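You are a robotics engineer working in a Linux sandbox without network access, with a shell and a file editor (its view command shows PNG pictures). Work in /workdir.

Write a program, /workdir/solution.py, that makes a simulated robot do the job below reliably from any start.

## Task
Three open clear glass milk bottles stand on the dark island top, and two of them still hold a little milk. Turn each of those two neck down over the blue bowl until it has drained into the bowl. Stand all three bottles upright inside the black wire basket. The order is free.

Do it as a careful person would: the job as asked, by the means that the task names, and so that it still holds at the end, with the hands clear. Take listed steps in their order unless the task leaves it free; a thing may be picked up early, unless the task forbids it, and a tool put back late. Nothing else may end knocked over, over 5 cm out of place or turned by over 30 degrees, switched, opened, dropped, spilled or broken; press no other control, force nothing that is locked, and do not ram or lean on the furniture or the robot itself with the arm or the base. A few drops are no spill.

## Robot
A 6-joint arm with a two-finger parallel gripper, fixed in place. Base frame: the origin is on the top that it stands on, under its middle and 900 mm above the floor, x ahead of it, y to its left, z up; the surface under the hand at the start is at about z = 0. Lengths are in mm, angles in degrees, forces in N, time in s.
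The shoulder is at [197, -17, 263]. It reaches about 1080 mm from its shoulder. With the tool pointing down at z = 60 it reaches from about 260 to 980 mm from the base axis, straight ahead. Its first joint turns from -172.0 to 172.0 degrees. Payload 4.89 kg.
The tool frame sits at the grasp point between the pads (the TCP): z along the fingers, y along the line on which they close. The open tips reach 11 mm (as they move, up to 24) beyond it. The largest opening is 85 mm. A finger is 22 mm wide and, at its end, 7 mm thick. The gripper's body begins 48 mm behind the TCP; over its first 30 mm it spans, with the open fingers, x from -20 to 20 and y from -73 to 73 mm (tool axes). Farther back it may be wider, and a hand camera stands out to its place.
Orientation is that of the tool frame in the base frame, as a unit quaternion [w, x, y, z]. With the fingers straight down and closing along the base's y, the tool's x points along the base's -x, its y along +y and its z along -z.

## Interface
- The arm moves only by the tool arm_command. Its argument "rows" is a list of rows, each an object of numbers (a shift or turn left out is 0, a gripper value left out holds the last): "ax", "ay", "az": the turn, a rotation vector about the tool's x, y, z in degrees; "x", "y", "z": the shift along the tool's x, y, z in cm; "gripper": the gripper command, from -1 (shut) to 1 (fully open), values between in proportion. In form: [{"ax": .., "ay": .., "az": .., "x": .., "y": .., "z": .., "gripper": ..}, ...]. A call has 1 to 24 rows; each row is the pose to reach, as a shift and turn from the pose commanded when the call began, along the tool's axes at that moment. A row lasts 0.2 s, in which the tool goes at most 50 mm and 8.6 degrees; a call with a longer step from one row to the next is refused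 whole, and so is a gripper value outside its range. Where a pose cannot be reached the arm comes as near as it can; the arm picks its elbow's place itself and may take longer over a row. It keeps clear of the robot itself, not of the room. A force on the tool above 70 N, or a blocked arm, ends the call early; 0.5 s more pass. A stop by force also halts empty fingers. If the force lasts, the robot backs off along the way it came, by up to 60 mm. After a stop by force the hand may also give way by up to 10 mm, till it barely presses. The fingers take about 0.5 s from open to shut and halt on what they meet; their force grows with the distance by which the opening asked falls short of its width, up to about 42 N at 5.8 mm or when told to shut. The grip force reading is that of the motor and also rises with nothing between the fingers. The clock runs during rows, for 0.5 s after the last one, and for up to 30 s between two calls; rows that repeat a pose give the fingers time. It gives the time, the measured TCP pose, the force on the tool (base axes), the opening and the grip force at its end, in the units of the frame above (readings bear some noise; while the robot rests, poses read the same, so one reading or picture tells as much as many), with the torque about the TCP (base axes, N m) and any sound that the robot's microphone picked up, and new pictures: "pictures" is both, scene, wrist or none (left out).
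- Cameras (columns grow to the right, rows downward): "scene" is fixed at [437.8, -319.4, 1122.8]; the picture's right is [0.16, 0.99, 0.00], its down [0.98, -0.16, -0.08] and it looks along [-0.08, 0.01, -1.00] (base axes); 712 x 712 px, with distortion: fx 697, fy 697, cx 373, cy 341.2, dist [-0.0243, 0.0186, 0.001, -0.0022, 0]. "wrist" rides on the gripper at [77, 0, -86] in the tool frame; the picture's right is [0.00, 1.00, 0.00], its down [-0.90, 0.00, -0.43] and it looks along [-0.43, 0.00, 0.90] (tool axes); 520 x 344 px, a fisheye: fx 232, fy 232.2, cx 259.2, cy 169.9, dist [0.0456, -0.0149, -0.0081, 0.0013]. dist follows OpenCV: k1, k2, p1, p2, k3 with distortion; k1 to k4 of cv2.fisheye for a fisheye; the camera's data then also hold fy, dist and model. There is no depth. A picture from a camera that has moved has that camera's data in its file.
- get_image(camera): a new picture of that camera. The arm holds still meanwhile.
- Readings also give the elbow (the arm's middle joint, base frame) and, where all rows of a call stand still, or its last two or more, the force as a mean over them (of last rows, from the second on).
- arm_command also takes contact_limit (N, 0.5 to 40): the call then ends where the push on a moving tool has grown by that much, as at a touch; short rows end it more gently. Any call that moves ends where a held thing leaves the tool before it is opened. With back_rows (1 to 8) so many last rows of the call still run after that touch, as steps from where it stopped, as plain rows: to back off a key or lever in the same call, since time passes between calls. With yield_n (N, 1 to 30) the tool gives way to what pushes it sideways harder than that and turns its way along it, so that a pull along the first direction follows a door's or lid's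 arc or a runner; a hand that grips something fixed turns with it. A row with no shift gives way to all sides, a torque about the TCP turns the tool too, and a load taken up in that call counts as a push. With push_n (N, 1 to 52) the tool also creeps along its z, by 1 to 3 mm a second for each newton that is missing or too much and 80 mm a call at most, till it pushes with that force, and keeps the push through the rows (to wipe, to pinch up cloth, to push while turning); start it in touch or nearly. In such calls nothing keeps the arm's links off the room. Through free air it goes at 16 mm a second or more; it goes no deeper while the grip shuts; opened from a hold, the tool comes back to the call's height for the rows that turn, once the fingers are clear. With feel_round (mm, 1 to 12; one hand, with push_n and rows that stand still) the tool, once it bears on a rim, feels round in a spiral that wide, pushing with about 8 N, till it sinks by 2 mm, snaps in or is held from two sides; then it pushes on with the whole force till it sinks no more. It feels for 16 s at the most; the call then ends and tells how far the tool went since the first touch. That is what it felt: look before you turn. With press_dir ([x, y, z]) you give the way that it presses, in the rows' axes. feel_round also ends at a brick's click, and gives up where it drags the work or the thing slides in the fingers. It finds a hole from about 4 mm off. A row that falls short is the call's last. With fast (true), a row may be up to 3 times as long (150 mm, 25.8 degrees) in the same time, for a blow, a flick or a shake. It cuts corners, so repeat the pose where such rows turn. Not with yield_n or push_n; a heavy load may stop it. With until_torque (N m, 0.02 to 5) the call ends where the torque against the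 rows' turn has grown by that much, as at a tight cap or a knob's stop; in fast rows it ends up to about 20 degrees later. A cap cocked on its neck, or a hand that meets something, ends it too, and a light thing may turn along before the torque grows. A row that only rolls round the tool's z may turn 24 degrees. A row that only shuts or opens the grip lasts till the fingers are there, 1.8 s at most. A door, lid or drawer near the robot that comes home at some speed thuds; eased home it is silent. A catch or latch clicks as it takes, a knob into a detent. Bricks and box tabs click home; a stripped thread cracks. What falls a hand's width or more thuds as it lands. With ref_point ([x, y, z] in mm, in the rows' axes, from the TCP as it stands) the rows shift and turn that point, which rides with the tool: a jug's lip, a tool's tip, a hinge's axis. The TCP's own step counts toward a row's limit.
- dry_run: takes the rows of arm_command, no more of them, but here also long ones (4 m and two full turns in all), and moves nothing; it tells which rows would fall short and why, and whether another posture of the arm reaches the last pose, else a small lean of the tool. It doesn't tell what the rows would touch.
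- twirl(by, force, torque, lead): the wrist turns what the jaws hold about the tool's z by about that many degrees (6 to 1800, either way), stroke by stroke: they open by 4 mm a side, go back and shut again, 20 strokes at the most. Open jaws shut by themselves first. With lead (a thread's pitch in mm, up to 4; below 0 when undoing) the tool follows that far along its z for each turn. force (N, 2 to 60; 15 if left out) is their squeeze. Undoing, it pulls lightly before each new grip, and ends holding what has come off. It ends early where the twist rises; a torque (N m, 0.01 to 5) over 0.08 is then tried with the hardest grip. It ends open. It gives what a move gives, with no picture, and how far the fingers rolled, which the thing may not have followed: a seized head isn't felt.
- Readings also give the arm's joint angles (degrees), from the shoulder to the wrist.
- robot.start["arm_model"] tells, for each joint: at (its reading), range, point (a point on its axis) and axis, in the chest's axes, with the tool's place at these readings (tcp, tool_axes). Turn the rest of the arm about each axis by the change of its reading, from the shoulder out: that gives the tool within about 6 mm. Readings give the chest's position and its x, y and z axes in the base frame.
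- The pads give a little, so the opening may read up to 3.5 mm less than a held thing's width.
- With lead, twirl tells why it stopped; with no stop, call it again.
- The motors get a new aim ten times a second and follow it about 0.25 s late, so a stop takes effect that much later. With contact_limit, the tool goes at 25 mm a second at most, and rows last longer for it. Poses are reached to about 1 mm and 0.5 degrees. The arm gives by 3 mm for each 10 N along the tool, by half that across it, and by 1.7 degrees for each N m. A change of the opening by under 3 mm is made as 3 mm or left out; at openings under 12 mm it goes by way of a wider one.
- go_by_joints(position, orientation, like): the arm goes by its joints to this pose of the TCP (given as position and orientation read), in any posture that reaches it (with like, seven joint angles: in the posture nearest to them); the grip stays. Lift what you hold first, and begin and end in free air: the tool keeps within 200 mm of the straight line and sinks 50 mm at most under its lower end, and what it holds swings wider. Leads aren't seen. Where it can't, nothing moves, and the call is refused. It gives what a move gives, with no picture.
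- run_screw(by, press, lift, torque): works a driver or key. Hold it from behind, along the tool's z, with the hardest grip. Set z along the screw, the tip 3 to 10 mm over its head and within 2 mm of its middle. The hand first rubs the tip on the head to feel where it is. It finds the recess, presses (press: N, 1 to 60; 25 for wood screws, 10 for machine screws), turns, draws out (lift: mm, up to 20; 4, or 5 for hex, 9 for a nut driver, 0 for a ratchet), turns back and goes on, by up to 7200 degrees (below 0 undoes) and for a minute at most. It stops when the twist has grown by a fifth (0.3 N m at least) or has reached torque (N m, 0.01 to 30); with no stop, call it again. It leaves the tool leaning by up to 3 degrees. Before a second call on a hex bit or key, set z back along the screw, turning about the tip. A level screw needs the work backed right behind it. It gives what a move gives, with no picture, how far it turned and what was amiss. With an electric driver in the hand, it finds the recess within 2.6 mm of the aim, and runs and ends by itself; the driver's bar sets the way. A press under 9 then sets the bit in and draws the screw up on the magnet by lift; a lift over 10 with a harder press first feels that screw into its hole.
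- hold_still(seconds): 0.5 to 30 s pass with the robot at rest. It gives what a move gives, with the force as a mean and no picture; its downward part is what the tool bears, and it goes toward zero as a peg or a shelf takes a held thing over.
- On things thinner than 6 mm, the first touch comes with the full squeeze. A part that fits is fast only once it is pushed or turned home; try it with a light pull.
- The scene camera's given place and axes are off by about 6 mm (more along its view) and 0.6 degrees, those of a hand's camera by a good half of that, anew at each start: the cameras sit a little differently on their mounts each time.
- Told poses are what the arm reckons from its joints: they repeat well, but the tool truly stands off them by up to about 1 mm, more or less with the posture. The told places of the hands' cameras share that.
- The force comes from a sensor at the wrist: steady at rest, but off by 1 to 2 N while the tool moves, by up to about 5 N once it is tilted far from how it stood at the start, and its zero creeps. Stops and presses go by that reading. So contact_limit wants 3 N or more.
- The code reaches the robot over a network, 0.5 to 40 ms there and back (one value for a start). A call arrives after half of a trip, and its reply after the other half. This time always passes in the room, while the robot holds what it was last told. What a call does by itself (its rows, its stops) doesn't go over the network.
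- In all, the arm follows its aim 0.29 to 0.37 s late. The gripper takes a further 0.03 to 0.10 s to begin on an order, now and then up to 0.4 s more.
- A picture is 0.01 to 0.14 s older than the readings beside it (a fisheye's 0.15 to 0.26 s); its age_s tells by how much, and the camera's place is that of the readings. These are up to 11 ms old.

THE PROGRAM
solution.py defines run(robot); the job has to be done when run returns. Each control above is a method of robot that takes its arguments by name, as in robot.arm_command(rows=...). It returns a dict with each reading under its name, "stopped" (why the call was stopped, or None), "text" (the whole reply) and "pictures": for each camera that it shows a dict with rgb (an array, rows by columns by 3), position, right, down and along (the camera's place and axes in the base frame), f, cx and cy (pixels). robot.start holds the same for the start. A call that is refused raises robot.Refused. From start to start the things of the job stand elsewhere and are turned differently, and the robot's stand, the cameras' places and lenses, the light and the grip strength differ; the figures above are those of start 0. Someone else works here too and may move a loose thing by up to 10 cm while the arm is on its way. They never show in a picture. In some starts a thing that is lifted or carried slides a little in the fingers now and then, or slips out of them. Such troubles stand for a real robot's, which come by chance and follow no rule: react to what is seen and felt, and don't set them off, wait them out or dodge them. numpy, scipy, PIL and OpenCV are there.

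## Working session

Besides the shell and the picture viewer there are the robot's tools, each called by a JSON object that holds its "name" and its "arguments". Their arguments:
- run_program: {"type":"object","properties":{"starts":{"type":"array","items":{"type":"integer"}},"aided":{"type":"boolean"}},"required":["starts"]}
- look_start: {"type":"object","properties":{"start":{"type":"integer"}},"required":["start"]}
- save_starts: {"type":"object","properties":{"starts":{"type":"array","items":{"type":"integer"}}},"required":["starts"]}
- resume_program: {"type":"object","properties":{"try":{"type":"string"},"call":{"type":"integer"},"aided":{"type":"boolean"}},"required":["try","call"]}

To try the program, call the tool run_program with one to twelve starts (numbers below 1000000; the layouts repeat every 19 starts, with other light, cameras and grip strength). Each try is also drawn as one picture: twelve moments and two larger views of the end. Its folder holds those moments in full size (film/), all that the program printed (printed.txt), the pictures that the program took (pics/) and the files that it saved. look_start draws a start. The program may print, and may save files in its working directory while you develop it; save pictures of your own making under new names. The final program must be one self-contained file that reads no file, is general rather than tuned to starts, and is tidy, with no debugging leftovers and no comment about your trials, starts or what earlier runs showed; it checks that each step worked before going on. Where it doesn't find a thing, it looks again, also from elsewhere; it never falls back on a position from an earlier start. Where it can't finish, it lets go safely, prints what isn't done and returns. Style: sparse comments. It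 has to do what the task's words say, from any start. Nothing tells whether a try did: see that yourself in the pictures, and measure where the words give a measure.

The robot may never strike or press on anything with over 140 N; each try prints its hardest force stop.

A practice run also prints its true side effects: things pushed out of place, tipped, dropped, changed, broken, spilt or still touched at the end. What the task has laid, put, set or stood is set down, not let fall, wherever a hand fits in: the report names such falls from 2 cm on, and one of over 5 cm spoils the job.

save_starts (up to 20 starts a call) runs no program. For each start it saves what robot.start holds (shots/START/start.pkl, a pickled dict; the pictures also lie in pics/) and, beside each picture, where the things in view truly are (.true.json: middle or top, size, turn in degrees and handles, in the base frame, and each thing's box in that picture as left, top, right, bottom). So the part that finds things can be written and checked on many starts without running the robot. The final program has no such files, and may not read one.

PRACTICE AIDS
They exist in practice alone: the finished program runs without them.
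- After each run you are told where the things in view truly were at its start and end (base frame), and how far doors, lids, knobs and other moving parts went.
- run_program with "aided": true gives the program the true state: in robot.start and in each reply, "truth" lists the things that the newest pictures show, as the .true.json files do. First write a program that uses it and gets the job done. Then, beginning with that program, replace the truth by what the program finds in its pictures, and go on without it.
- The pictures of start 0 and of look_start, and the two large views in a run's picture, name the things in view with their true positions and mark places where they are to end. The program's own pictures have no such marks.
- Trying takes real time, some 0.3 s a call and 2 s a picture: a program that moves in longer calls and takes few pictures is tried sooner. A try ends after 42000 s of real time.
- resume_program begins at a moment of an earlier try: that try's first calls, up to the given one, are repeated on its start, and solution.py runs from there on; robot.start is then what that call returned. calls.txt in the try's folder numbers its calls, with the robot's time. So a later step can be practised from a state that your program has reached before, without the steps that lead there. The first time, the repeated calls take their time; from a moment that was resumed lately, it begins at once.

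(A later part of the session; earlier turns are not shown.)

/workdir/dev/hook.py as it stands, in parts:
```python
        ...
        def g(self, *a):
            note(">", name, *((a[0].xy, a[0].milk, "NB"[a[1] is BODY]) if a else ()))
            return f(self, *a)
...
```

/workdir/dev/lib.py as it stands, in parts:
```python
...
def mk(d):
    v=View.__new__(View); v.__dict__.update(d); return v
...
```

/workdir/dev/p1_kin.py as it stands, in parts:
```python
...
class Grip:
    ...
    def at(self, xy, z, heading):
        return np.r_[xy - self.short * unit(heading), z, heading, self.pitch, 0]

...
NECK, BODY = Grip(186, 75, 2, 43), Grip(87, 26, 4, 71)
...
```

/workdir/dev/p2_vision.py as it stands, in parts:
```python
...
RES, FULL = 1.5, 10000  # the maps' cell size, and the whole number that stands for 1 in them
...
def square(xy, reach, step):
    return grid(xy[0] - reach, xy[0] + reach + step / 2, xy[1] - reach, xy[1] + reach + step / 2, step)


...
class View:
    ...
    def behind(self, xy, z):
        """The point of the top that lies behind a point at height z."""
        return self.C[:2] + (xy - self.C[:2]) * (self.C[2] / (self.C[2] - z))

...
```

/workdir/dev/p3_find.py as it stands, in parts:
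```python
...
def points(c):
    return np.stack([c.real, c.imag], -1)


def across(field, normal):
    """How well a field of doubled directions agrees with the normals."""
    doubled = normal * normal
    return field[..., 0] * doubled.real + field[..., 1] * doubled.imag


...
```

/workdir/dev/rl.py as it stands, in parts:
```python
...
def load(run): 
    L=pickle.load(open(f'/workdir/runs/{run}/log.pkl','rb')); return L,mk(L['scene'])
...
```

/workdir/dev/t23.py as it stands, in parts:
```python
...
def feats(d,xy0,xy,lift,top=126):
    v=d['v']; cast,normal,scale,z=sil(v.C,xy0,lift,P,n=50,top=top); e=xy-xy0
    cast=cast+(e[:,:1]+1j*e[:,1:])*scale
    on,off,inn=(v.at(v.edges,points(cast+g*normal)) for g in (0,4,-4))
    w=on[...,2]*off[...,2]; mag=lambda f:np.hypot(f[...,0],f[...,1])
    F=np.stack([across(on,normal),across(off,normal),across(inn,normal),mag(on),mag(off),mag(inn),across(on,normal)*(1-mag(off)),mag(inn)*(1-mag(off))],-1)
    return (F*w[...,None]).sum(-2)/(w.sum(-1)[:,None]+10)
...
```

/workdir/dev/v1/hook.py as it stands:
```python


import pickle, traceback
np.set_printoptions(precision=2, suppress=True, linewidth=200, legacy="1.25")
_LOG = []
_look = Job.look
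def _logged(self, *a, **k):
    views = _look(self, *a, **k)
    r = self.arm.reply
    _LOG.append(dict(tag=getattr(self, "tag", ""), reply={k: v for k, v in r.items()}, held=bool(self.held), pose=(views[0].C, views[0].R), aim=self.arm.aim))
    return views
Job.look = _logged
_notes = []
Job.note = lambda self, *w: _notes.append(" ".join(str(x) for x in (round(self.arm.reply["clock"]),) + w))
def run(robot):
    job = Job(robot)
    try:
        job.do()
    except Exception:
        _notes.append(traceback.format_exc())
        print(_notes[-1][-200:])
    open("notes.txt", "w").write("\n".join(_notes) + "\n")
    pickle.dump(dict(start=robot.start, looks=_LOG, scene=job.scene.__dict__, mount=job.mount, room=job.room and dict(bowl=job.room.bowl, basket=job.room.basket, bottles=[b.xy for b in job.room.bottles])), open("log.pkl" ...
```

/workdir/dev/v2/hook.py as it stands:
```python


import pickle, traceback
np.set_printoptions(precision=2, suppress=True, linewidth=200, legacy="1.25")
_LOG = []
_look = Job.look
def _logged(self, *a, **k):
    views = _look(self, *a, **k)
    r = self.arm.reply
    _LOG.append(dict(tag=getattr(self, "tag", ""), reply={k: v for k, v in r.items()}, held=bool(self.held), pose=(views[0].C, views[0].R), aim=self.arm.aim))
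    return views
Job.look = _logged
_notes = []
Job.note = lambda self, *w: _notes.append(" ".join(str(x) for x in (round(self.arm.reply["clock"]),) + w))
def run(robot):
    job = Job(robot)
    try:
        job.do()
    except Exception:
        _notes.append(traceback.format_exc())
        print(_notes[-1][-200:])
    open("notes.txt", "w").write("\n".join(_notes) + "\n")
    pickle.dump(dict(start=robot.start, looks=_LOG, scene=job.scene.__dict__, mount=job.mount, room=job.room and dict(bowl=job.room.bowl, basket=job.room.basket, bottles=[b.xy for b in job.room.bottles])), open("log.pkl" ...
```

```bash
cd /workdir/dev; cat p6_job.py; cat hook.py
```

```text
# ------------------------------------------------------------------------ job

# The wrist camera's distance from the arm's axis, its bearing, and the hand's heading from that bearing
SURVEY = [(350, 60, 180), (620, 48, 110), (400, 20, 260), (640, 22, 180), (780, -8, 70), (560, -6, 260),
          (340, -20, 100), (600, -33, 180), (780, -42, 70), (350, -62, 250), (620, -62, 110), (600, -82, 180)]
AROUND = np.array([60, 180, 280])
TEST_LIFT = 35.0


class Job:
    def __init__(self, robot):
        self.arm = Arm(robot)
        self.scene = View(robot.start["pictures"]["scene"], self.arm.q)
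        self.mount = self.room = self.held = self.grip = None
        self.slid, self.surveys, self.blocked = 0.0, 0, []

    # Moving

    def check_hold(self):
        if self.held and self.arm.width < 30:
            self.held = self.grip = None
            raise Trouble("the bottle slipped out of the fingers")

    def move(self, path, **options):
        stopped = self.arm.follow(*path, **options)
        self.check_hold()
        if stopped or np.linalg.norm(self.arm.p - path[0][-1]) > 10:
            raise Trouble(f"the arm did not get there ({stopped})")

    def plumb(self, z):
        p, R = self.arm.aim
        return np.array([[p[0], p[1], z]]), R[None]

    def lower(self, z, step=5):
        """Go straight down to z; tells whether a touch ended it."""
        touched = self.arm.follow(*self.plumb(z), step=step, contact_limit=4.5)
        self.check_hold()
        return bool(touched)

    def travel(self, c):
        """Take the empty hand to a pose, above everything."""
        paths = travel_paths(self.arm.q, inverse(*pose(c)))
        self.move(cheapest([(path_cost((p[6:], R[6:]), OPEN_HAND) + 12 * i, (p, R)) for i, (p, R) in enumerate(paths)],
                           "for the arm"))

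    def here(self):
        p, R = self.arm.aim
        return np.r_[p, heading_of(R), self.grip.pitch, 0]

    def carry(self, c):
        hand, others = self.grip.balls(self.slid), self.room.others(self.held)
        self.move(cheapest([(path_cost(path, hand, self.room, others) + 5 * i, path)
                            for i, path in enumerate(carry_paths(self.here(), c))], "to carry the bottle"), step=36, turn=6)

    def rise(self):
        """Go straight up to where the hand, or what it holds, is above the things."""
        for z, step in ((HOVER_Z, 15), (self.grip.z + LIFT if self.held else TRAVEL_Z, 30)):
            if self.arm.p[2] < z - 5:
                self.move(self.plumb(z), step=step)

    def let_go(self):
        self.held = self.grip = None
        self.arm.set_opening(85)
        self.rise()

    # Looking

    def look(self, pictures="wrist"):
        """The wrist camera's view and, if asked for, the scene camera's."""
        self.arm.stay(pictures=pictures)
        shots = self.arm.reply["pictures"]
        views = [View(shots[name], self.arm.q, self.grip) for name in ("wrist", "scene") if name in shots]
        for view in views[1:]:
            view.C, view.R = self.scene.C, self.scene.R
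            merge(self.scene, view)
        if self.mount is not None:
            register(self.scene, views[0], self.mount)
            views[0].compare(self.scene)
        return views

    def look_at(self, xy, headings=AROUND):
        views = []
        for c in look_poses(xy, bearing(xy) + headings):
            self.travel(c)
            views.append(self.look()[0])
        return views

    def survey(self):
        """Look over the whole top and find the bowl, the basket and the bottles."""
        turn = (0, 8, 4)[self.surveys % 3]
        self.surveys += 1
        views = []
        for i, (r, angle, heading) in enumerate(SURVEY):
            self.travel(camera_pose(AXIS[:2] + r * unit(angle + turn), 450, angle + turn + heading, 64.5))
            views.append(self.look("both" if i in (0, 1, 9, 11) else "wrist")[0])
        if self.mount is None:
            self.mount = calibrate(self.scene, views)
        for view in views:
            view.compare(self.scene)

        bowl, bowl_fit = find_round(views, grid(*AREA, 10), BOWL)
        basket, basket_fit = find_basket(views)
        found = find_bottles(views, grid(*AREA, 4), 14)
        doubtful = [xy for score, xy in found[:5] if 0.7 * found[2][0] < score < 1.4 * found[3][0]]
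        for xy in doubtful:
            views += self.look_at(xy, AROUND[::2])
        if doubtful:
            found = find_bottles(views, grid(*AREA, 4), 14)
        bottles = [Bottle(xy, holds_milk(views, xy)) for score, xy in found[:3] if score > 0.14]
        self.note("survey", bowl, bowl_fit, basket, basket_fit, [(round(s, 2), xy) for s, xy in found[:5]], [b.milk for b in bottles], len(doubtful))
        if bowl_fit < 0.35 or basket_fit < 0.06 or (len(bottles) < 3 and self.surveys < 3):
            raise Trouble("the bowl, the basket or a bottle was not found")
        self.room = Room(self.scene, views, bottles, bowl, basket)

    def search(self, bottle):
        """Look all round for a bottle that is not where it was."""
        self.let_go()
        views = self.look_at(bottle.xy)
        found = [(score, xy) for score, xy in find_bottles(views, square(bottle.xy, 128, 4), 8)
                 if all(np.linalg.norm(xy - other) > 60 for other in self.room.others(bottle))]
        self.note("search", bottle.xy, [(round(s, 2), xy) for s, xy in found[:3]])
        if not found or found[0][0] < 0.12:
            raise Trouble("a bottle is not where it was")
        bottle.xy = found[0][1]
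        bottle.milk = holds_milk(views, bottle.xy)

    def watch(self, views):
        """Follow the bowl and the standing bottles with milk, which someone may have moved."""
        room = self.room
        room.bowl = moved_to(views, room.bowl, BOWL)
        for bottle in room.bottles:
            if bottle.milk and bottle is not self.held:
                xy = moved_to(views, bottle.xy, MILK)
                if all(np.linalg.norm(xy - other) > 60 for other in room.others(bottle)):
                    bottle.xy = xy

    def basket_stays(self):
        """Check the basket's place, and follow it and its bottles if it was moved."""
        room = self.room
        now = basket_near(self.look(), room.basket)
        if now is room.basket:
            return True
        now[2] = room.basket[2] + (now[2] - room.basket[2] + 90) % 180 - 90
        for bottle in room.bottles:
            if bottle is not self.held and room.in_basket(bottle.xy):
                bottle.xy = now[:2] + rot(2, now[2])[:2, :2] @ room.in_basket_frame(bottle.xy)
        room.basket = now
        return False

    def note(self, *what):
        pass

    # Handling

    def pick(self, bottle, grip):
        heading = cheapest([reach(self.room, grip, bottle.xy, self.room.others(bottle))], "to a bottle")
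        self.travel(grip.peek(bottle.xy, TRAVEL_Z, heading))
        self.move(self.plumb(HOVER_Z), step=25)
        view, = self.look()
        xy, score = bottle_near(view, bottle.xy, 24)
        if score < 0.08:
            return self.search(bottle)
        bottle.xy = xy
        if holds_milk([view], xy) != bottle.milk:
            bottle.milk = not bottle.milk
            return self.rise()

        self.move(pose([grip.at(xy, HOVER_Z, heading)]), step=15)
        if self.lower(grip.z):
            return self.search(bottle)
        self.arm.set_opening(0)
        if abs(self.arm.width - grip.width) > 6:
            return self.search(bottle)
        self.held, self.grip, self.slid = bottle, grip, 0.0
        self.arm.follow(*self.plumb(grip.z + TEST_LIFT), step=7)
        if self.arm.width < 30:
            return self.let_go()
        slid = TEST_LIFT - lifted_by(self.look()[0], xy, grip)
        if slid > 9 or abs(self.arm.width - grip.width) > 6:
            self.lower(grip.z - 8, step=3)
            return self.let_go()
        self.slid = max(slid, 0)
        forget(self.scene, xy)
        self.rise()
        self.watch(self.look("both"))

    def drain(self):
        """Roll the bottle neck down over the bowl, slowly while the milk runs."""
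        start, bowl = self.here(), self.room.bowl
        top, path = cheapest(pours(self.room, self.room.others(self.held), self.slid), "to pour")
        self.carry(top)
        stops = np.vstack([top, path])
        try:
            self.move(pose(between(stops[:BRINK + 2], 4)), step=20, turn=3.5)
            views = self.look("both")
            self.watch(views)
            if self.room.bowl is bowl and round_score(views[:1], bowl[None], BOWL, 10)[0][0] > 0.3:
                self.move(pose(between(path[BRINK:DRAINED + 1], 4)), step=6, turn=0.9)
                self.move(pose(between(path[DRAINED:], 4)), step=10, turn=3)
                self.arm.stay(15)
                self.held.milk = False
        finally:
            p, R = pose(stops)
            reached = np.argmin(np.linalg.norm(p - self.arm.p, axis=1) + 200 * np.linalg.norm(R - self.arm.R, axis=(1, 2)))
            self.arm.follow(*pose(between(stops[reached::-1], 4)), step=25, turn=5)
        self.check_hold()
        if self.held.milk:
            self.carry(start)
            self.watch(views + self.look("both"))
            if self.room.bowl is bowl:
                raise Trouble("the bowl is not where it was")

    def set_down(self, xy, floor):
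        """Lower the bottle till it stands, and let go."""
        level = self.grip.z + self.slid + floor
        touched = self.lower(level + 12) or self.lower(level - 12, step=2)
        self.note("touch", self.arm.p[2] - level, touched, self.arm.width)
        if not touched or self.arm.p[2] > level + 26:
            self.blocked.append(xy)
            raise Trouble("the bottle found no footing")
        self.held.xy, self.held.handled = xy, True
        self.let_go()

    def set_aside(self):
        self.watch(self.look("both"))
        xy, heading = free_spot(self.room, self.grip, self.held.xy, self.room.others(self.held) + self.blocked)
        self.carry(self.grip.at(xy, self.grip.z + LIFT, heading))
        self.set_down(xy, 0)

    def stand_in_basket(self):
        xy, heading = next_slot(self.room, self.room.others(self.held))
        self.carry(NECK.at(xy, NECK.z + LIFT, heading))
        if self.basket_stays():
            if self.lower(NECK.z + 125):
                raise Trouble("something is in the way over the basket")
            if self.basket_stays():
                return self.set_down(xy, BASKET_FLOOR)
            self.rise()

    def step(self):
        if not self.held:
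            self.pick(*next_bottle(self.room))
        elif self.grip is BODY and self.held.milk:
            self.drain()
        elif self.grip is BODY or self.held.milk:
            self.set_aside()
        else:
            self.stand_in_basket()

    def verify(self):
        views = self.look_at(self.room.basket[:2])
        fits = [climb(lambda c: bottle_score(views, c), bottle.xy, [(12, 1.5)]) for bottle in self.room.bottles]
        self.note("verify", fits, [holds_milk(views, xy) for xy, _ in fits])
        done = sum(score > 0.05 and not holds_milk(views, xy) for xy, score in fits)
        if done < 3:
            raise Trouble(f"only {done} drained bottles stand in the basket")

    def clear_hand(self):
        """Get the hand up and empty, with any bottle stood on the top."""
        for _ in range(3):
            try:
                self.arm.stay()
                self.check_hold()
                if self.held:
                    self.rise()
                    self.set_aside()
                return self.let_go()
            except Trouble as trouble:
                print(f"While letting go: {trouble}.")

    def do(self):
        for _ in range(6):
            try:
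                self.survey()
                for _ in range(30):
                    if not (self.held or self.room.waiting()):
                        return self.verify()
                    self.step()
                raise Trouble("the job makes no headway")
            except Trouble as trouble:
                print(f"Starting afresh: {trouble}.")
                self.clear_hand()
                if self.held:
                    break
        print("Not done.")


def run(robot):
    Job(robot).do()


import pickle, traceback, sys
np.set_printoptions(precision=2, suppress=True, linewidth=200, legacy="1.25")
CONTROL = True
_LOG, _notes, _J = [], [], []
_look = Job.look
def _logged(self, *a, tag=None, **k):
    views = _look(self, *a, **k)
    f = sys._getframe(1)
    tag = tag or (f.f_code.co_name if f.f_code.co_name != "look_at" else f.f_back.f_code.co_name)
    room = self.room and dict(bowl=self.room.bowl, basket=self.room.basket, bottles=[(b.xy, b.milk, b is self.held) for b in self.room.bottles])
    _LOG.append(dict(tag=tag, reply=dict(self.arm.reply), held={NECK: "neck", BODY: "body"}.get(self.grip), pose=(views[0].C, views[0].R), room=room, slid=self.slid,
                     ref=None if tag == "survey" or len(views) < 2 else (self.scene.rgb.clip(0, 255).astype(np.uint8), self.scene.mask > 0)))
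    return views
Job.look = _logged
_survey = Job.survey
def _surveyed(self):
    try:
        _survey(self)
    finally:
        _LOG[-1]["ref"] = (self.scene.rgb.clip(0, 255).astype(np.uint8), self.scene.mask > 0)
Job.survey = _surveyed
def note(*w):
    _notes.append(" ".join(str(round(x, 3) if isinstance(x, (float, np.floating)) else x) for x in (len(_LOG) - 1, round(_J[0].arm.reply["clock"])) + w))
Job.note = lambda self, *w: note(*w)
def _true(name, xy):
    ts = [t for t in _J[0].arm.reply.get("truth", []) if name in t["name"] and "centre" in t]
    return min(ts, key=lambda t: np.linalg.norm(np.array(t["centre"][:2]) - xy[:2]), default=None)
_near, _lifted, _basket, _moved = bottle_near, lifted_by, basket_near, moved_to
def bottle_near(view, xy, reach):
    got, score = _near(view, xy, reach); t = _true("bottle", xy)
    note("hover", got - xy, score, holds_milk([view], got), t and got - t["centre"][:2], t and t["tilt"])
    if CONTROL and t:
        c = np.array(t["centre"][:2], float)
        return (c, 1) if np.abs(c - xy).max() < 24 else (xy, 0)
    return got, score
def lifted_by(view, xy, grip):
    got = _lifted(view, xy, grip); t = _true("bottle", xy)
    note("lifted", "NB"[grip is BODY], got, t and t["centre"][2] - 95, _J[0].arm.width, _J[0].arm.reply["finger_force"])
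    return t["centre"][2] - 95 if CONTROL and t else got
def basket_near(views, pose):
    t = _true("basket", pose)
    before = climb(lambda c: basket_score(views, c), pose, [(3, 1.5)]); now, score = find_basket(views, pose[:2])
    note("basket", before[0] - pose, before[1], now - pose, score, t and np.r_[t["centre"][:2], t["yaw"]] - pose)
    if CONTROL and t:
        return pose if np.linalg.norm(t["centre"][:2] - pose[:2]) < 6 else np.r_[t["centre"][:2], t["yaw"]]
    return _basket(views, pose)
def moved_to(views, xy, kind):
    got = _moved(views, xy, kind)
    if got is not xy:
        t = _true("soup" if kind is BOWL else "bottle", got)
        note("moved", "bowl" if kind is BOWL else "milk", xy, got, t and t["centre"])
    return got
for _name in ("pick", "drain", "set_aside", "stand_in_basket", "clear_hand"):
    def _wrap(f, name):
        def g(self, *a):
            note(">", name, *((a[0].xy, a[0].milk, "NB"[a[1] is BODY]) if a else ()))
            return f(self, *a)
        return g
    setattr(Job, _name, _wrap(getattr(Job, _name), _name))
def run(robot):
    job = Job(robot); _J.append(job)
    try:
        job.do()
    except Exception:
        _notes.append(traceback.format_exc())
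        print(_notes[-1][-300:])
    open("notes.txt", "w").write("\n".join(_notes) + "\n")
    pickle.dump(dict(start=robot.start, looks=_LOG, scene=job.scene.__dict__, mount=job.mount), open("log.pkl", "wb"))
```

```bash
cd /workdir/dev; cat mkclose.py t20.py t23.py lib.py rl.py mock.py build.sh; ls ../runs | tail -30; df -h /workdir | tail -1; free -m
```

```text
from rl import *
out=[]
for run in sys.argv[2:]:
    L,sc=load(run); ref=None
    for i,l in enumerate(L['looks']):
        if l['tag'] in('pick','grasp','hover','shut','lifted') and 'scene' not in l['reply']['pictures']:
            r=l['reply']; p,R=toolpose(r); ts=truth(r)
            if ts:
                t=min(ts,key=lambda t:np.linalg.norm(np.array(t['centre'][:2])-p[:2]))
                b=min(l['room']['bottles'],key=lambda b:np.linalg.norm(b[0]-t['centre'][:2]))
                sc.rgb,sc.mask=np.float32(ref[0]),np.float32(ref[1])
                v=view(l); got=v.compare(sc)
                out.append(dict(id=f'{run[:3]}.{run[9:]}:{i}',tag=l['tag'],v=v.__dict__,rest=np.float16(got[0]),expected=np.float16(got[1]),valid=got[2],true=np.array(t['centre']),tilt=t['tilt'],held=l['held'],milk=bool(b[1]),known=b[0],p=p,R=R))
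        if l.get('ref'): ref=l['ref']
pickle.dump(out,open(sys.argv[1],'wb')); print(len(out))
from rl import *
from scipy.interpolate import PchipInterpolator
from scipy.optimize import minimize
D=pickle.load(open('close.pkl','rb'))
for d in D: d['v']=mk(d['v']); d['lift']=d['true'][2]-95
PZ=np.array([2,8,25,60,90,105,120,140,160,190.]); PR=np.array([31,33.8,34.8,36.2,37,37,34.5,27.5,22.3,21.8])
def sil(C,xy,lift,PR=PR,n=60,top=150):
    z=np.arange(2,top,0.5); f=PchipInterpolator(PZ,PR); r=f(z); p=complex(*(xy-C[:2])); h=C[2]-lift-z
    turn=np.arccos(np.clip(-(r+f(z,1)*h)/abs(p),-1,1)); scale=C[2]/h
    cast=(abs(p)+r*np.exp(1j*turn))*scale
    keep=(turn>0)&(turn<np.pi); keep[:-1]|=keep[1:]
    length=np.r_[0,np.cumsum(np.abs(np.diff(cast))*keep[1:]+1e-6)]
    at=(np.arange(n)+.5)/n*length[-1]
    z,r,turn,scale=(np.tile(np.interp(at,length,a),2) for a in (z,r,turn,scale))
    normal=p/abs(p)*np.exp(1j*turn*np.repeat([1,-1],n))
    return (p+r*normal)*scale+complex(*C[:2]),normal,scale,z
def sc(d,PR):
    v=d['v']; cast,normal,scale,z=sil(v.C,d['true'][:2],d['lift'],PR)
    on,off=(v.at(v.edges,points(cast+g*normal)) for g in (0,4))
    w=on[:,2]*off[:,2]
    return (across(on-off,normal)*w).sum()/(w.sum()+10)
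if __name__=='__main__':
    S=[d for d in D if d['held']!='body' and not d['milk']]
    print(np.mean([sc(d,PR) for d in S]))
    res=minimize(lambda x:-np.mean([sc(d,x) for d in S])+2e-4*((x-PR)**2).sum(),PR,method='Powell',options=dict(xtol=.05,ftol=1e-3,maxfev=900),bounds=[(r-3,r+3) for r in PR])
    print(res.x,res.fun); P=res.x; ims=[]
    for held in (None,'neck'):
        acc=[]
        for d in S:
            if d['held']!=held: continue
            v=d['v']; cast,normal,scale,z=sil(v.C,d['true'][:2],d['lift'],P,n=100)
            Q=points(cast+np.arange(-16,12,.5)[:,None]*normal)
            e=v.at(v.edges,Q); rest=v.at(np.float32(d['rest'])*FULL,Q).mean(-1)/v.level
            acc.append(np.stack([across(e,normal),np.clip(rest,-.5,.5)*e[...,2]]))
        m=np.mean(acc,0); print(z[:100:8].round()); print(m.mean(2).round(2)[:,::2]*100)
        ims+=[np.clip(128+m[0]*250,0,255),np.clip(128+m[1]*400,0,255)]
    cv2.imwrite('a.png',cv2.resize(np.uint8(np.vstack(ims)),None,fx=5,fy=4,interpolation=cv2.INTER_NEAREST))
from t20 import *
P=np.array([33.4,33.8,35,37.2,37.4,37.4,34.9,29.3,22.3,21.8])
def feats(d,xy0,xy,lift,top=126):
    v=d['v']; cast,normal,scale,z=sil(v.C,xy0,lift,P,n=50,top=top); e=xy-xy0
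    cast=cast+(e[:,:1]+1j*e[:,1:])*scale
    on,off,inn=(v.at(v.edges,points(cast+g*normal)) for g in (0,4,-4))
    w=on[...,2]*off[...,2]; mag=lambda f:np.hypot(f[...,0],f[...,1])
    F=np.stack([across(on,normal),across(off,normal),across(inn,normal),mag(on),mag(off),mag(inn),across(on,normal)*(1-mag(off)),mag(inn)*(1-mag(off))],-1)
    return (F*w[...,None]).sum(-2)/(w.sum(-1)[:,None]+10)
if __name__=='__main__':
    X=[]
    for d in D:
        t=d['true'][:2]
        if d['held'] is None and not d['milk']:
            g=square(t,45,1.5).reshape(-1,2); X.append((d['id'],feats(d,t,g,0),np.linalg.norm(g-t,axis=1)))
    for W in ([1,-1,0,0,0,0,0,0],[1,0,0,0,-1,0,0,0],[0,0,0,1,-1,0,0,0],[0,0,0,0,-1,1,0,0],[0,0,0,0,0,0,1,0],[0,0,0,0,0,0,0,1],[1,0,0,1,-2,0,0,0],[1,0,0,0,-1.5,.5,0,0],[0,0,0,0,0,0,1,.5],[1,0,0,0,-.5,0,0,0]):
        r=np.array([((F@W)[e<3.5].max(),(F@W)[e>8].max(),e[(F@W).argmax()]) for i,F,e in X])
        print(W,'true %.2f min %.2f false %.2f max %.2f'%(r[:,0].mean(),r[:,0].min(),r[:,1].mean(),r[:,1].max()),'margin min %.2f'%(r[:,0]-r[:,1]).min(),r[:,2].round())
import glob,os,pickle,time,sys
exec(''.join(open(f).read() for f in sorted(glob.glob('/workdir/dev/p[0-9]_*.py'))))
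def mk(d):
    v=View.__new__(View); v.__dict__.update(d); return v
def cache(n,compare=True):
    s,W,T=pickle.load(open(f'/workdir/dev/c_{n}.pkl','rb')); s=mk(s); W=[(g,mk(v)) for g,v in W]
    if compare:
        for g,v in W: v.compare(s)
    return s,W,T
from lib import *
np.set_printoptions(precision=1,suppress=True,linewidth=200,legacy='1.25')
def load(run): 
    L=pickle.load(open(f'/workdir/runs/{run}/log.pkl','rb')); return L,mk(L['scene'])
def qof(r): return np.delete(np.array(r['joint angles'],float),2)
def view(l,sc=None):
    r=l['reply']; v=View(r["pictures"]["wrist"],qof(r),{True:NECK,"neck":NECK,"body":BODY}.get(l["held"])); v.C,v.R=l['pose']
    if sc is not None: v.compare(sc)
    return v
def toolpose(r): return np.array(r['position'],float),Rotation.from_quat(np.roll(r['orientation'],-1)).as_matrix()
def truth(r,name='bottle'): return [t for t in r.get('truth',[]) if name in t['name']]
def room_of(n):
    d,T=pickle.load(open(f'/workdir/dev/r_{n}.pkl','rb')); r=Room.__new__(Room); r.__dict__.update(d)
    r.sure,r.maybe=r.sure.astype(np.float32),r.maybe.astype(np.float32); r.bottles=[Bottle(*b) for b in r.bottles]; return r,T
def true_gap(balls,T):
    O=np.array([(t['centre'][0],t['centre'][1],max(t['size'][:2])/2 if 'pan' not in t['name'] else 150,t['centre'][2]+t['size'][2]/2) for t in T['all'].values() if t.get('size') and not any(k in t['name'] for k in('basket','bottle','soup'))])
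    return (beyond(np.linalg.norm(balls[...,None,:2]-O[:,:2],axis=-1)-O[:,2],balls[...,None,2]-O[:,3])-balls[...,None,3]).min()
def allballs(path,hand): 
    P=pose(path); return np.concatenate([arm_balls(inverse(*P))[:,19:],placed(hand,*P)],1)
from rl import *
import lib, copy
exec(open('hook.py').read(), lib.__dict__)
G=lib.__dict__
L,_=load('010_start0'); PIC=L['start']['pictures']
class Mock:
    class Refused(Exception): pass
    def __init__(s,room):
        s.room=room; s.b=[np.r_[b.xy,95.] for b in room.bottles]; s.hold=None; s.w=85; s.t=0; s.calls=0
        s.p,s.R=toolpose(L['start']); s.start=s.reply(None,'both')
    def reply(s,stopped,pictures):
        q=inverse(s.p,s.R); assert in_range(q),q
        pics={}
        if pictures:
            w=dict(PIC['wrist']); w['position']=s.p+s.R@CAMERA_AT
            for k,v in (('right',(0,1,0)),('down',(-.9,0,-.43)),('along',(-.43,0,.9))): w[k]=s.R@v
            pics['wrist']=w
            if pictures=='both': pics['scene']=PIC['scene']
        truth=[dict(name='bottle',centre=list(b),tilt=0) for b in s.b]+[dict(name='basket',centre=list(s.room.basket[:2])+[52],yaw=s.room.basket[2])]
        return {'position':s.p,'orientation':np.roll(Rotation.from_matrix(s.R).as_quat(),1),'joint angles':np.insert(q,2,0),'gripper_width':s.w,'finger_force':0,'stopped':stopped,'text':'','pictures':pics,'clock':s.t,'truth':truth}
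    def arm_command(s,rows,pictures=None,contact_limit=None):
        assert 1<=len(rows)<=24; p0,R0=s.p,s.R; stopped=None; s.calls+=1
        for r in rows:
            p=p0+10*R0@[r['x'],r['y'],r['z']]; R=R0@Rotation.from_rotvec([r['ax'],r['ay'],r['az']],degrees=True).as_matrix()
            assert np.linalg.norm(p-s.p)<=50 and np.degrees(Rotation.from_matrix(s.R.T@R).magnitude())<=8.6
            s.p,s.R=p,R; s.t+=.2
            if r['gripper']>0: s.hold=None; s.w=85
            elif s.hold is None:
                i=np.argmin([np.linalg.norm(b[:2]-p[:2]) for b in s.b]); s.hold=i,(s.b[i]-p)@R; s.w=43 if p[2]>150 else 71
            if s.hold:
                s.b[s.hold[0]]=b=p+R@s.hold[1]
                if contact_limit and b[2]<95+5*s.room.in_basket(b[:2]): stopped='touch'; break
        s.t+=.5
        return s.reply(stopped,pictures)
room,T=room_of(int(sys.argv[1])); m=Mock(room)
def sv(self):
    self.room=room; self.mount=np.zeros(6)
G['Job'].survey=sv
G['holds_milk']=lambda views,xy: min(room.bottles,key=lambda b:np.linalg.norm(b.xy-xy)).milk
G['moved_to']=lambda v,xy,k: xy
G['round_score']=lambda v,xy,k,w:(np.ones(len(xy)),np.ones(len(xy)))
G['register']=lambda *a:None
G['Job'].verify=lambda s: s.look_at(room.basket[:2])
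os.chdir('/tmp'); t0=time.time(); G['run'](m); print(open('notes.txt').read(),m.calls,m.t,time.time()-t0,m.b)
cd /workdir/dev; cat p[0-9]_*.py $1 > ../solution.py
009_start7
009_start8
009_start9
010_start0
010_start1
011_start1
011_start10
011_start11
011_start3
011_start5
012_start1
012_start11
012_start3
012_start4
012_start5
013_start3
014_start0
014_start1
015_start0
015_start1
015_start10
015_start11
015_start2
015_start3
015_start4
015_start5
015_start6
015_start7
015_start8
015_start9
/dev/vda        252G  5.8G   76G   8% /
               total        used        free      shared  buff/cache   available
Mem:            3984         342        2576          13        1298        3642
Swap:              0           0           0
```

```bash
cd /workdir; for d in runs/015_*; do echo $d; ls $d | tr '\n' ' '; echo; done; cat runs/015_start6/notes.txt
```

```text
runs/015_start0
calls.txt film film.png pics printed.txt solution.py 
runs/015_start1
pics printed.txt solution.py 
runs/015_start10
calls.txt film film.png log.pkl notes.txt pics printed.txt solution.py 
runs/015_start11
calls.txt film film.png pics printed.txt solution.py 
runs/015_start2
calls.txt film film.png log.pkl notes.txt pics printed.txt solution.py 
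runs/015_start3
pics printed.txt solution.py 
runs/015_start4
calls.txt film film.png log.pkl notes.txt pics printed.txt solution.py 
runs/015_start5
calls.txt film film.png log.pkl notes.txt pics printed.txt solution.py 
runs/015_start6
calls.txt film film.png log.pkl notes.txt pics printed.txt solution.py 
runs/015_start7
calls.txt film film.png pics printed.txt solution.py 
runs/015_start8
calls.txt film film.png log.pkl notes.txt pics printed.txt solution.py 
runs/015_start9
calls.txt film film.png pics printed.txt solution.py 
1 9 > clear_hand
3 20 > clear_hand
15 91 survey [390.5  99.5] 0.738 [ 326.  -560.5   -0.5] 0.123 [(0.3, array([ 471. , -248.5])), (0.29, array([401. , -98.5])), (0.27, array([494.5, -30.5])), (0.11, array([348. , 208.5])), (0.11, array([ 553.5, -495.5]))] [True, True, False] 0
15 91 > pick [494.5 -30.5] False N
16 113 hover [0. 1.] 0.077 False [0.5 1.5] 0
17 146 lifted N 20.0 20.0 40.7 32.2
17 184 > pick [494. -31.] False N
18 190 hover [0.5 2. ] 0.081 False [1.5 2. ] 0
19 202 lifted N 10.0 10.0 40.7 32.4
19 210 > pick [493. -31.] False N
20 216 hover [-2.5  4. ] 0.075 False [0.5 2. ] 0
21 227 lifted N 5.0 35.0 40.7 32.7
22 233 > stand_in_basket
23 240 basket [0. 0. 0.] 0.087 [0.5 0.  0.5] 0.096 [  -1.     0.5 -179.5]
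24 249 basket [0. 0. 0.] 0.124 [0.5 0.  0.5] 0.128 [  -1.     0.5 -179.5]
24 258 touch 8.0 True 40.7
24 264 > pick [401.  -98.5] True B
25 279 hover [1. 0.] 0.167 True [2.  1.5] 0
26 296 lifted B 0.0 3.0 70.8 33.3
26 304 > pick [ 400. -100.] True B
27 316 hover [-1.5  2.5] 0.187 True [1.5 1.5] 0
28 333 lifted B 23.0 35.0 70.3 32.9
29 339 > drain
30 388 > set_aside
31 406 touch -4.6 True 67.6
31 414 > pick [397. -99.] False N
32 420 hover [20.5 -4.5] 0.081 False [26.5 -6.5] 0
33 431 lifted N 17.0 35.0 40.3 32.5
34 438 > stand_in_basket
35 444 basket [ 3.  0. -3.] 0.081 [ 1.5  0.  -2.5] 0.088 [ -1.    0.5 180.5]
36 452 basket [-1.5  0.   3. ] 0.121 [-1.5  0.   3.5] 0.127 [ -1.    0.5 180.5]
36 460 touch 14.5 True 40.3
36 465 > pick [ 471.  -248.5] True B
37 476 hover [-0.5 -2. ] 0.153 True [ 0.5 -0.5] 0
38 492 lifted B 37.0 34.0 71.6 32.4
39 499 > drain
40 549 > set_aside
41 570 touch 7.5 True 68.0
41 576 > pick [ 470. -250.] False N
42 584 hover [ 6.  10.5] 0.061 False [2.  1.5] 0
43 595 lifted N 6.0 35.0 44.1 32.4
44 601 > stand_in_basket
45 608 basket [-1.5 -1.5  3. ] 0.107 [-2.  -1.   3.5] 0.116 [  -1.     0.5 -179.5]
46 616 basket [ 1.5  0.  -1.5] 0.105 [-1.  0.  2.] 0.112 [  -1.     0.5 -179.5]
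46 626 touch 0.9 True 43.7
49 648 verify [(array([ 323.34, -523.  ]), 0.07902030167254755), (array([ 264.83, -569.98]), 0.09362843251581586), (array([ 389.32, -576.02]), 0.09256657598824809)] [False, False, False]
```

```bash
cd /workdir/dev; cat > t24.py <<'E'
from t23 import *
W=np.array([1,0,0,1,-2,0,0,0])
for d in D:
    if d['held'] is None: continue
    lifts=np.arange(0,46,2.); g=square(d['known'],5,1).reshape(-1,2)
    S=np.array([(feats(d,d['known'],g,l)@W) for l in lifts])
    i,j=np.unravel_index(S.argmax(),S.shape)
    print(d['id'],d['held'],d['milk'],'true',d['lift'],'tilt',d['tilt'],'tcp',d['p'][2].round(),'got',lifts[i],g[j]-d['true'][:2],(S.max(1)*100).astype(int))
E
python t24.py
```

```text
015.2:17 neck False true 34.0 tilt 1 tcp 221.0 got 30.0 [-1.  1.] [11 12 12 15 13 14 17 20 23 24 28 34 38 41 45 46 46 44 41 42 44 44 42]
015.2:22 body True true 34.0 tilt 0 tcp 121.0 got 0.0 [0. 0.] [35 34 30 30 30 31 29 28 28 29 27 26 26 26 25 25 26 29 28 27 31 30 25]
015.2:27 neck False true 24.0 tilt 1 tcp 221.0 got 28.0 [ 1. -1.] [46 56 49 41 36 31 29 40 47 53 56 56 62 67 69 65 60 53 46 45 43 42 42]
015.2:29 neck False true 35.0 tilt 0 tcp 221.0 got 34.0 [ 0. -1.] [30 27 19 17 27 33 36 40 45 49 53 53 47 44 49 52 55 59 58 55 54 50 44]
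015.2:34 body True true 35.0 tilt 0 tcp 122.0 got 22.0 [ 0. -1.] [54 52 56 54 57 56 56 56 58 58 58 59 56 56 57 57 56 55 57 55 57 50 44]
015.2:40 neck False true 34.0 tilt 0 tcp 220.0 got 30.0 [0. 1.] [16 18 20 21 24 22 27 26 26 27 32 37 39 46 52 55 53 50 45 41 38 36 36]
015.4:17 neck False true 34.0 tilt 0 tcp 220.0 got 34.0 [ 1. -1.] [15 21 24 26 24 20 17 19 19 18 19 19 21 23 24 27 30 32 32 31 28 27 24]
015.4:22 body True true 35.0 tilt 0 tcp 122.0 got 10.0 [ 1. -1.] [49 49 51 50 49 52 50 50 48 45 45 46 47 45 46 47 44 44 41 41 37 36 32]
015.4:27 neck False true 34.0 tilt 0 tcp 220.0 got 36.0 [0. 0.] [14 18 19 28 31 31 32 35 37 36 32 29 31 34 38 42 44 48 50 49 49 47 42]
015.4:32 neck True true 35.0 tilt 0 tcp 221.0 got 34.0 [0. 1.] [16 11  5 10 15 16 13 17 19 16  9 13 15 14 13 17 21 23 23 22 19 16 14]
015.4:36 body True true 34.0 tilt 0 tcp 121.0 got 0.0 [-1.  3.] [59 56 54 54 54 54 54 51 49 49 50 47 49 45 44 43 42 42 41 42 41 39 32]
015.4:41 neck False true 34.0 tilt 0 tcp 221.0 got 0.0 [-2.  0.] [43 37 27 24 26 31 34 33 31 27 24 26 28 25 28 32 35 37 35 31 27 26 28]
015.5:17 neck False true 34.0 tilt 0 tcp 220.0 got 30.0 [0. 0.] [23 27 24 19 19 23 26 26 23 20 21 20 27 33 39 42 42 36 36 39 40 40 39]
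015.5:22 body True true 33.0 tilt 0 tcp 121.0 got 14.0 [-6.  1.] [47 44 42 40 42 49 45 49 49 44 43 40 39 36 33 32 29 30 28 26 28 27 24]
015.5:27 neck False true 35.0 tilt 0 tcp 220.0 got 30.0 [0. 0.] [21 21 20 19 19 22 28 31 33 36 40 42 46 52 55 55 53 49 42 37 39 38 38]
015.5:32 body True true 35.0 tilt 0 tcp 122.0 got 0.0 [4. 1.] [50 46 43 43 42 39 36 37 36 36 37 36 35 34 34 32 28 30 27 26 28 27 27]
015.5:37 neck False true 35.0 tilt 0 tcp 221.0 got 28.0 [0. 0.] [31 33 37 32 33 37 36 38 43 46 49 52 53 54 60 59 60 60 59 52 47 45 44]
015.6:17 neck False true 20.0 tilt 0 tcp 220.0 got 22.0 [3. 0.] [12 10 12 12 14 20 23 18 22 31 36 37 35 32 30 27 24 23 23 28 28 28 27]
015.6:19 neck False true 10.0 tilt 0 tcp 221.0 got 10.0 [1. 1.] [16 16 16 28 33 33 31 27 19 18 19 23 25 26 23 25 24 21 18 16 16 16 14]
015.6:21 neck False true 35.0 tilt 0 tcp 221.0 got 36.0 [2. 0.] [17 19 16 11 10  9 11 14 22 23 23 22 21 24 24 23 25 28 30 29 28 29 28]
015.6:26 body True true 3.0 tilt 0 tcp 122.0 got 2.0 [1. 1.] [50 52 51 48 47 42 41 39 40 38 39 40 39 37 37 36 36 34 31 33 31 29 29]
015.6:28 body True true 35.0 tilt 0 tcp 122.0 got 4.0 [ 5. -4.] [44 44 51 47 42 46 46 41 37 34 35 34 34 34 30 31 32 32 28 33 32 32 25]
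015.6:33 neck False true 35.0 tilt 0 tcp 221.0 got 30.0 [0. 1.] [ 9  8  3  2  8  9  7  9 12  4  0  1 14 29 30 33 32 29 29 25 17 15 17]
015.6:38 body True true 34.0 tilt 0 tcp 121.0 got 2.0 [ 5. -5.] [50 50 48 46 44 42 43 41 42 38 41 42 39 37 38 39 34 34 30 32 25 26 24]
015.6:43 neck False true 35.0 tilt 0 tcp 221.0 got 28.0 [1. 1.] [19 18 19 21 23 25 25 28 32 37 39 42 42 45 46 44 33 33 37 39 33 24 21]
015.8:18 neck False true 34.0 tilt 0 tcp 220.0 got 30.0 [-1.  2.] [18 21 22 18 17 15 20 26 30 33 37 37 33 38 43 47 47 42 42 42 41 39 34]
015.8:23 body True true 7.0 tilt 1 tcp 122.0 got 20.0 [ 3. -1.] [22 24 21 26 25 27 28 29 32 34 34 32 34 33 31 32 32 31 31 31 31 27 28]
015.8:25 body True true 24.0 tilt 0 tcp 121.0 got 0.0 [ 5. -1.] [42 40 34 29 31 31 32 33 34 35 33 33 31 29 25 25 21 20 24 19 16 15 17]
015.8:27 body True true 8.0 tilt 0 tcp 122.0 got 38.0 [ 4. -3.] [27 24 25 26 27 28 29 30 28 27 27 24 27 26 29 27 28 31 27 31 25 25 21]
015.8:29 body True true 35.0 tilt 0 tcp 122.0 got 2.0 [ 5. -1.] [45 48 45 39 32 34 35 37 38 35 39 34 31 27 28 25 25 23 21 22 19 17 18]
015.8:34 neck False true 34.0 tilt 0 tcp 220.0 got 32.0 [1. 0.] [27 23 33 29 23 26 29 25 26 31 32 43 48 44 47 59 64 64 60 57 53 50 47]
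015.8:39 body True true 12.0 tilt 1 tcp 121.0 got 4.0 [1. 0.] [21 21 24 21 19 17 16 14 16 17 17 18 18 21 18 19 16 14 13 14 14 14 13]
015.8:41 body True true 34.0 tilt 0 tcp 122.0 got 0.0 [0. 3.] [37 30 28 25 23 27 22 20 20 23 21 22 24 24 22 24 21 20 20 24 26 26 27]
015.8:46 neck False true 35.0 tilt 0 tcp 221.0 got 30.0 [1. 0.] [22 26 25 24 22 25 27 28 29 30 35 40 44 51 57 59 58 57 55 51 44 38 43]
015.10:17 neck False true 34.0 tilt 0 tcp 220.0 got 34.0 [1. 0.] [23 23 23 24 26 28 33 35 36 38 41 43 46 47 54 60 63 64 64 62 59 56 52]
015.10:22 body True true 33.0 tilt 1 tcp 121.0 got 10.0 [ 6. -4.] [21 26 32 34 31 34 32 32 28 34 25 30 27 21 26 21 23 25 20 26 19 19 14]
015.10:27 neck False true 34.0 tilt 0 tcp 221.0 got 34.0 [1. 0.] [ 8  9 12 20 21 20 16 13 18 24 27 22 32 45 56 63 68 69 64 62 57 50 42]
015.10:32 body True true 34.0 tilt 0 tcp 122.0 got 16.0 [1. 0.] [57 60 62 63 66 66 67 66 67 67 66 65 64 62 59 57 58 56 51 52 53 52 52]
015.10:37 neck False true 34.0 tilt 0 tcp 220.0 got 36.0 [1. 0.] [27 28 28 26 23 27 29 27 32 33 33 36 41 49 53 59 62 61 64 63 59 54 50]
```

```bash
cd /workdir/dev; cat > t25.py <<'E'
from rl import *
D=pickle.load(open('close.pkl','rb'))
ids=sys.argv[1:]
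ims=[]
for i in ids:
    d=[d for d in D if d['id']==i][0]; v=mk(d['v'])
    im=np.uint8(np.clip((v.rgb/255)**0.7*255,0,255))[60:344,110:410]
    im=cv2.resize(im,None,fx=1.8,fy=1.8,interpolation=cv2.INTER_CUBIC)
    cv2.putText(im,f"{i} lift {d['true'][2]-95}",(5,20),0,.6,(255,255,0),1)
    ims.append(im)
while len(ims)%3: ims.append(ims[0]*0)
cv2.imwrite('a.png',np.vstack([np.hstack(ims[i:i+3]) for i in range(0,len(ims),3)])[...,::-1])
E
python t25.py 015.6:17 015.6:19 015.6:21 015.8:23 015.8:25 015.8:29
```

```text
(no output)
```

View /workdir/dev/a.png

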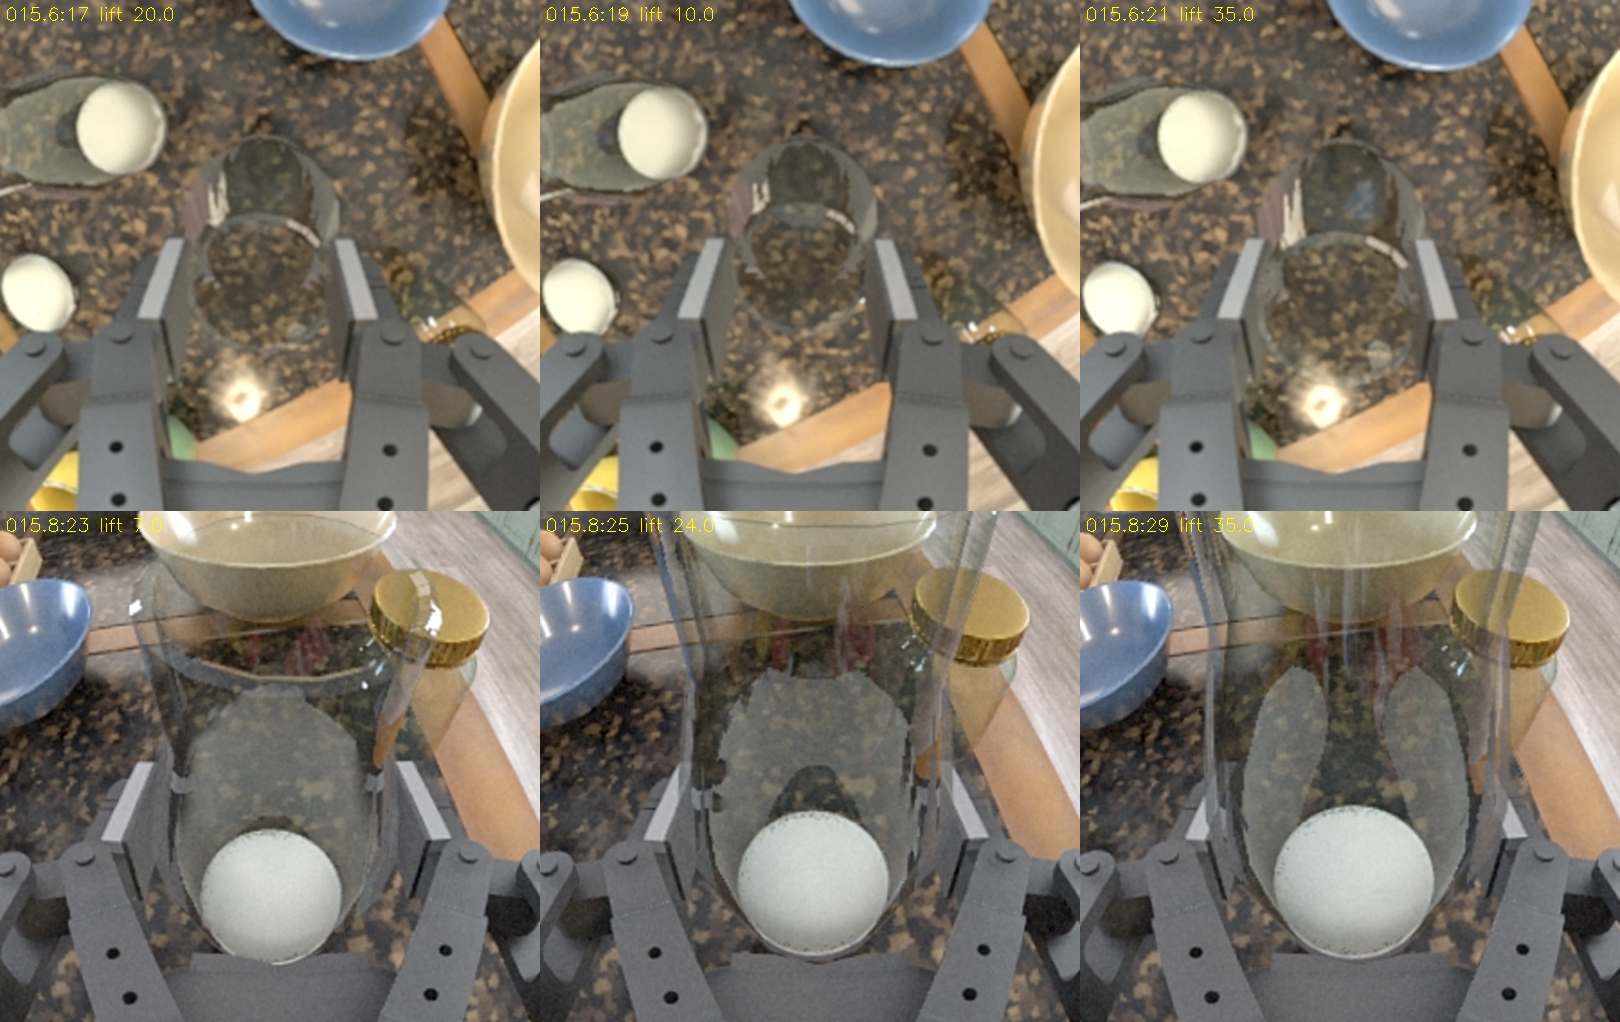

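```bash
cd /workdir/dev; cat > t26.py <<'E'
from t23 import *
W=np.array([1,0,0,1,-2,0,0,0])
acc=[];acc2=[];acc3=[]
for d in D:
    if d['held']!='neck': continue
    v=d['v']
    # bottle axis from the tool pose
    xy=(d['p']+NECK.short*d['R']@NECK.ahead)[:2]
    print(d['id'],xy-d['true'][:2], v.C[2]-d['lift']-190, np.linalg.norm(xy-v.C[:2]))
    a=np.angle(complex(*(xy-v.C[:2])))+np.radians(np.arange(0,360,4)); n=np.exp(1j*a)
    r=np.arange(8,32,.25)[:,None]
    Q=v.behind(xy+points(r*n),190+d['lift'])
    e=v.at(v.edges,Q); rest=v.at(np.float32(d['rest'])*FULL,Q).mean(-1)/v.level
    acc.append(np.stack([across(e,n),np.hypot(e[...,0],e[...,1]),np.clip(rest,-.5,.5)*e[...,2],e[...,2]]))
m=np.sum(acc,0); m=m[:3]/(m[3]+1)
cv2.imwrite('a.png',cv2.resize(np.uint8(np.vstack([np.clip(128+m[0]*200,0,255),np.clip(m[1]*300,0,255),np.clip(128+m[2]*400,0,255)])),None,fx=8,fy=3,interpolation=cv2.INTER_NEAREST))
E
python t26.py
```

```text
015.2:17 [-0.1 -1.1] 108.12714897810247 50.40149330952305
015.2:27 [ 1.4 -0.1] 118.53689144771624 50.84230148030095
015.2:29 [-0.  -0.3] 107.26609985099697 50.6777634330342
015.2:40 [ 0.4 -0.1] 107.85882942897791 50.68361954807875
015.4:17 [0.2 0.5] 100.4373364866866 49.407631126857616
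015.4:27 [0.4 0.3] 99.92397625663199 49.427073906831254
015.4:32 [0.7 0.1] 99.38262482500159 50.859988301769
015.4:41 [-0.   0.2] 99.99411086369503 49.66658863038861
015.5:17 [ 0.  -0.5] 96.850377462219 49.327643160428615
015.5:27 [-0.2 -0.8] 96.63809031304777 49.2588356429003
015.5:37 [ 0.3 -0. ] 96.63803970923499 49.187480313206116
015.6:17 [1.2 0.1] 109.57340875328322 46.60040329131322
015.6:19 [ 2.6 -0.7] 120.10224380747394 45.63640517654385
015.6:21 [0.5 0.2] 95.46999068922463 45.69506152103528
015.6:33 [ 1.4 -1.1] 95.28369289938081 46.211366415864354
015.6:43 [-0.  -0.1] 95.37090172563859 46.038755041193205
015.8:18 [ 0.5 -0.2] 102.24231911395424 48.89165385506201
015.8:34 [0.6 0.1] 102.87093679403262 48.87611224886502
015.8:46 [-0.1 -1.8] 102.78841939044577 48.865542566701095
015.10:17 [-0.4 -0.6] 103.9946085452043 50.7196179837631
015.10:27 [ 0.5 -0.2] 104.39680373933442 50.847960923157224
015.10:37 [ 0.4 -0.2] 104.05889859814926 51.06493033515259
```

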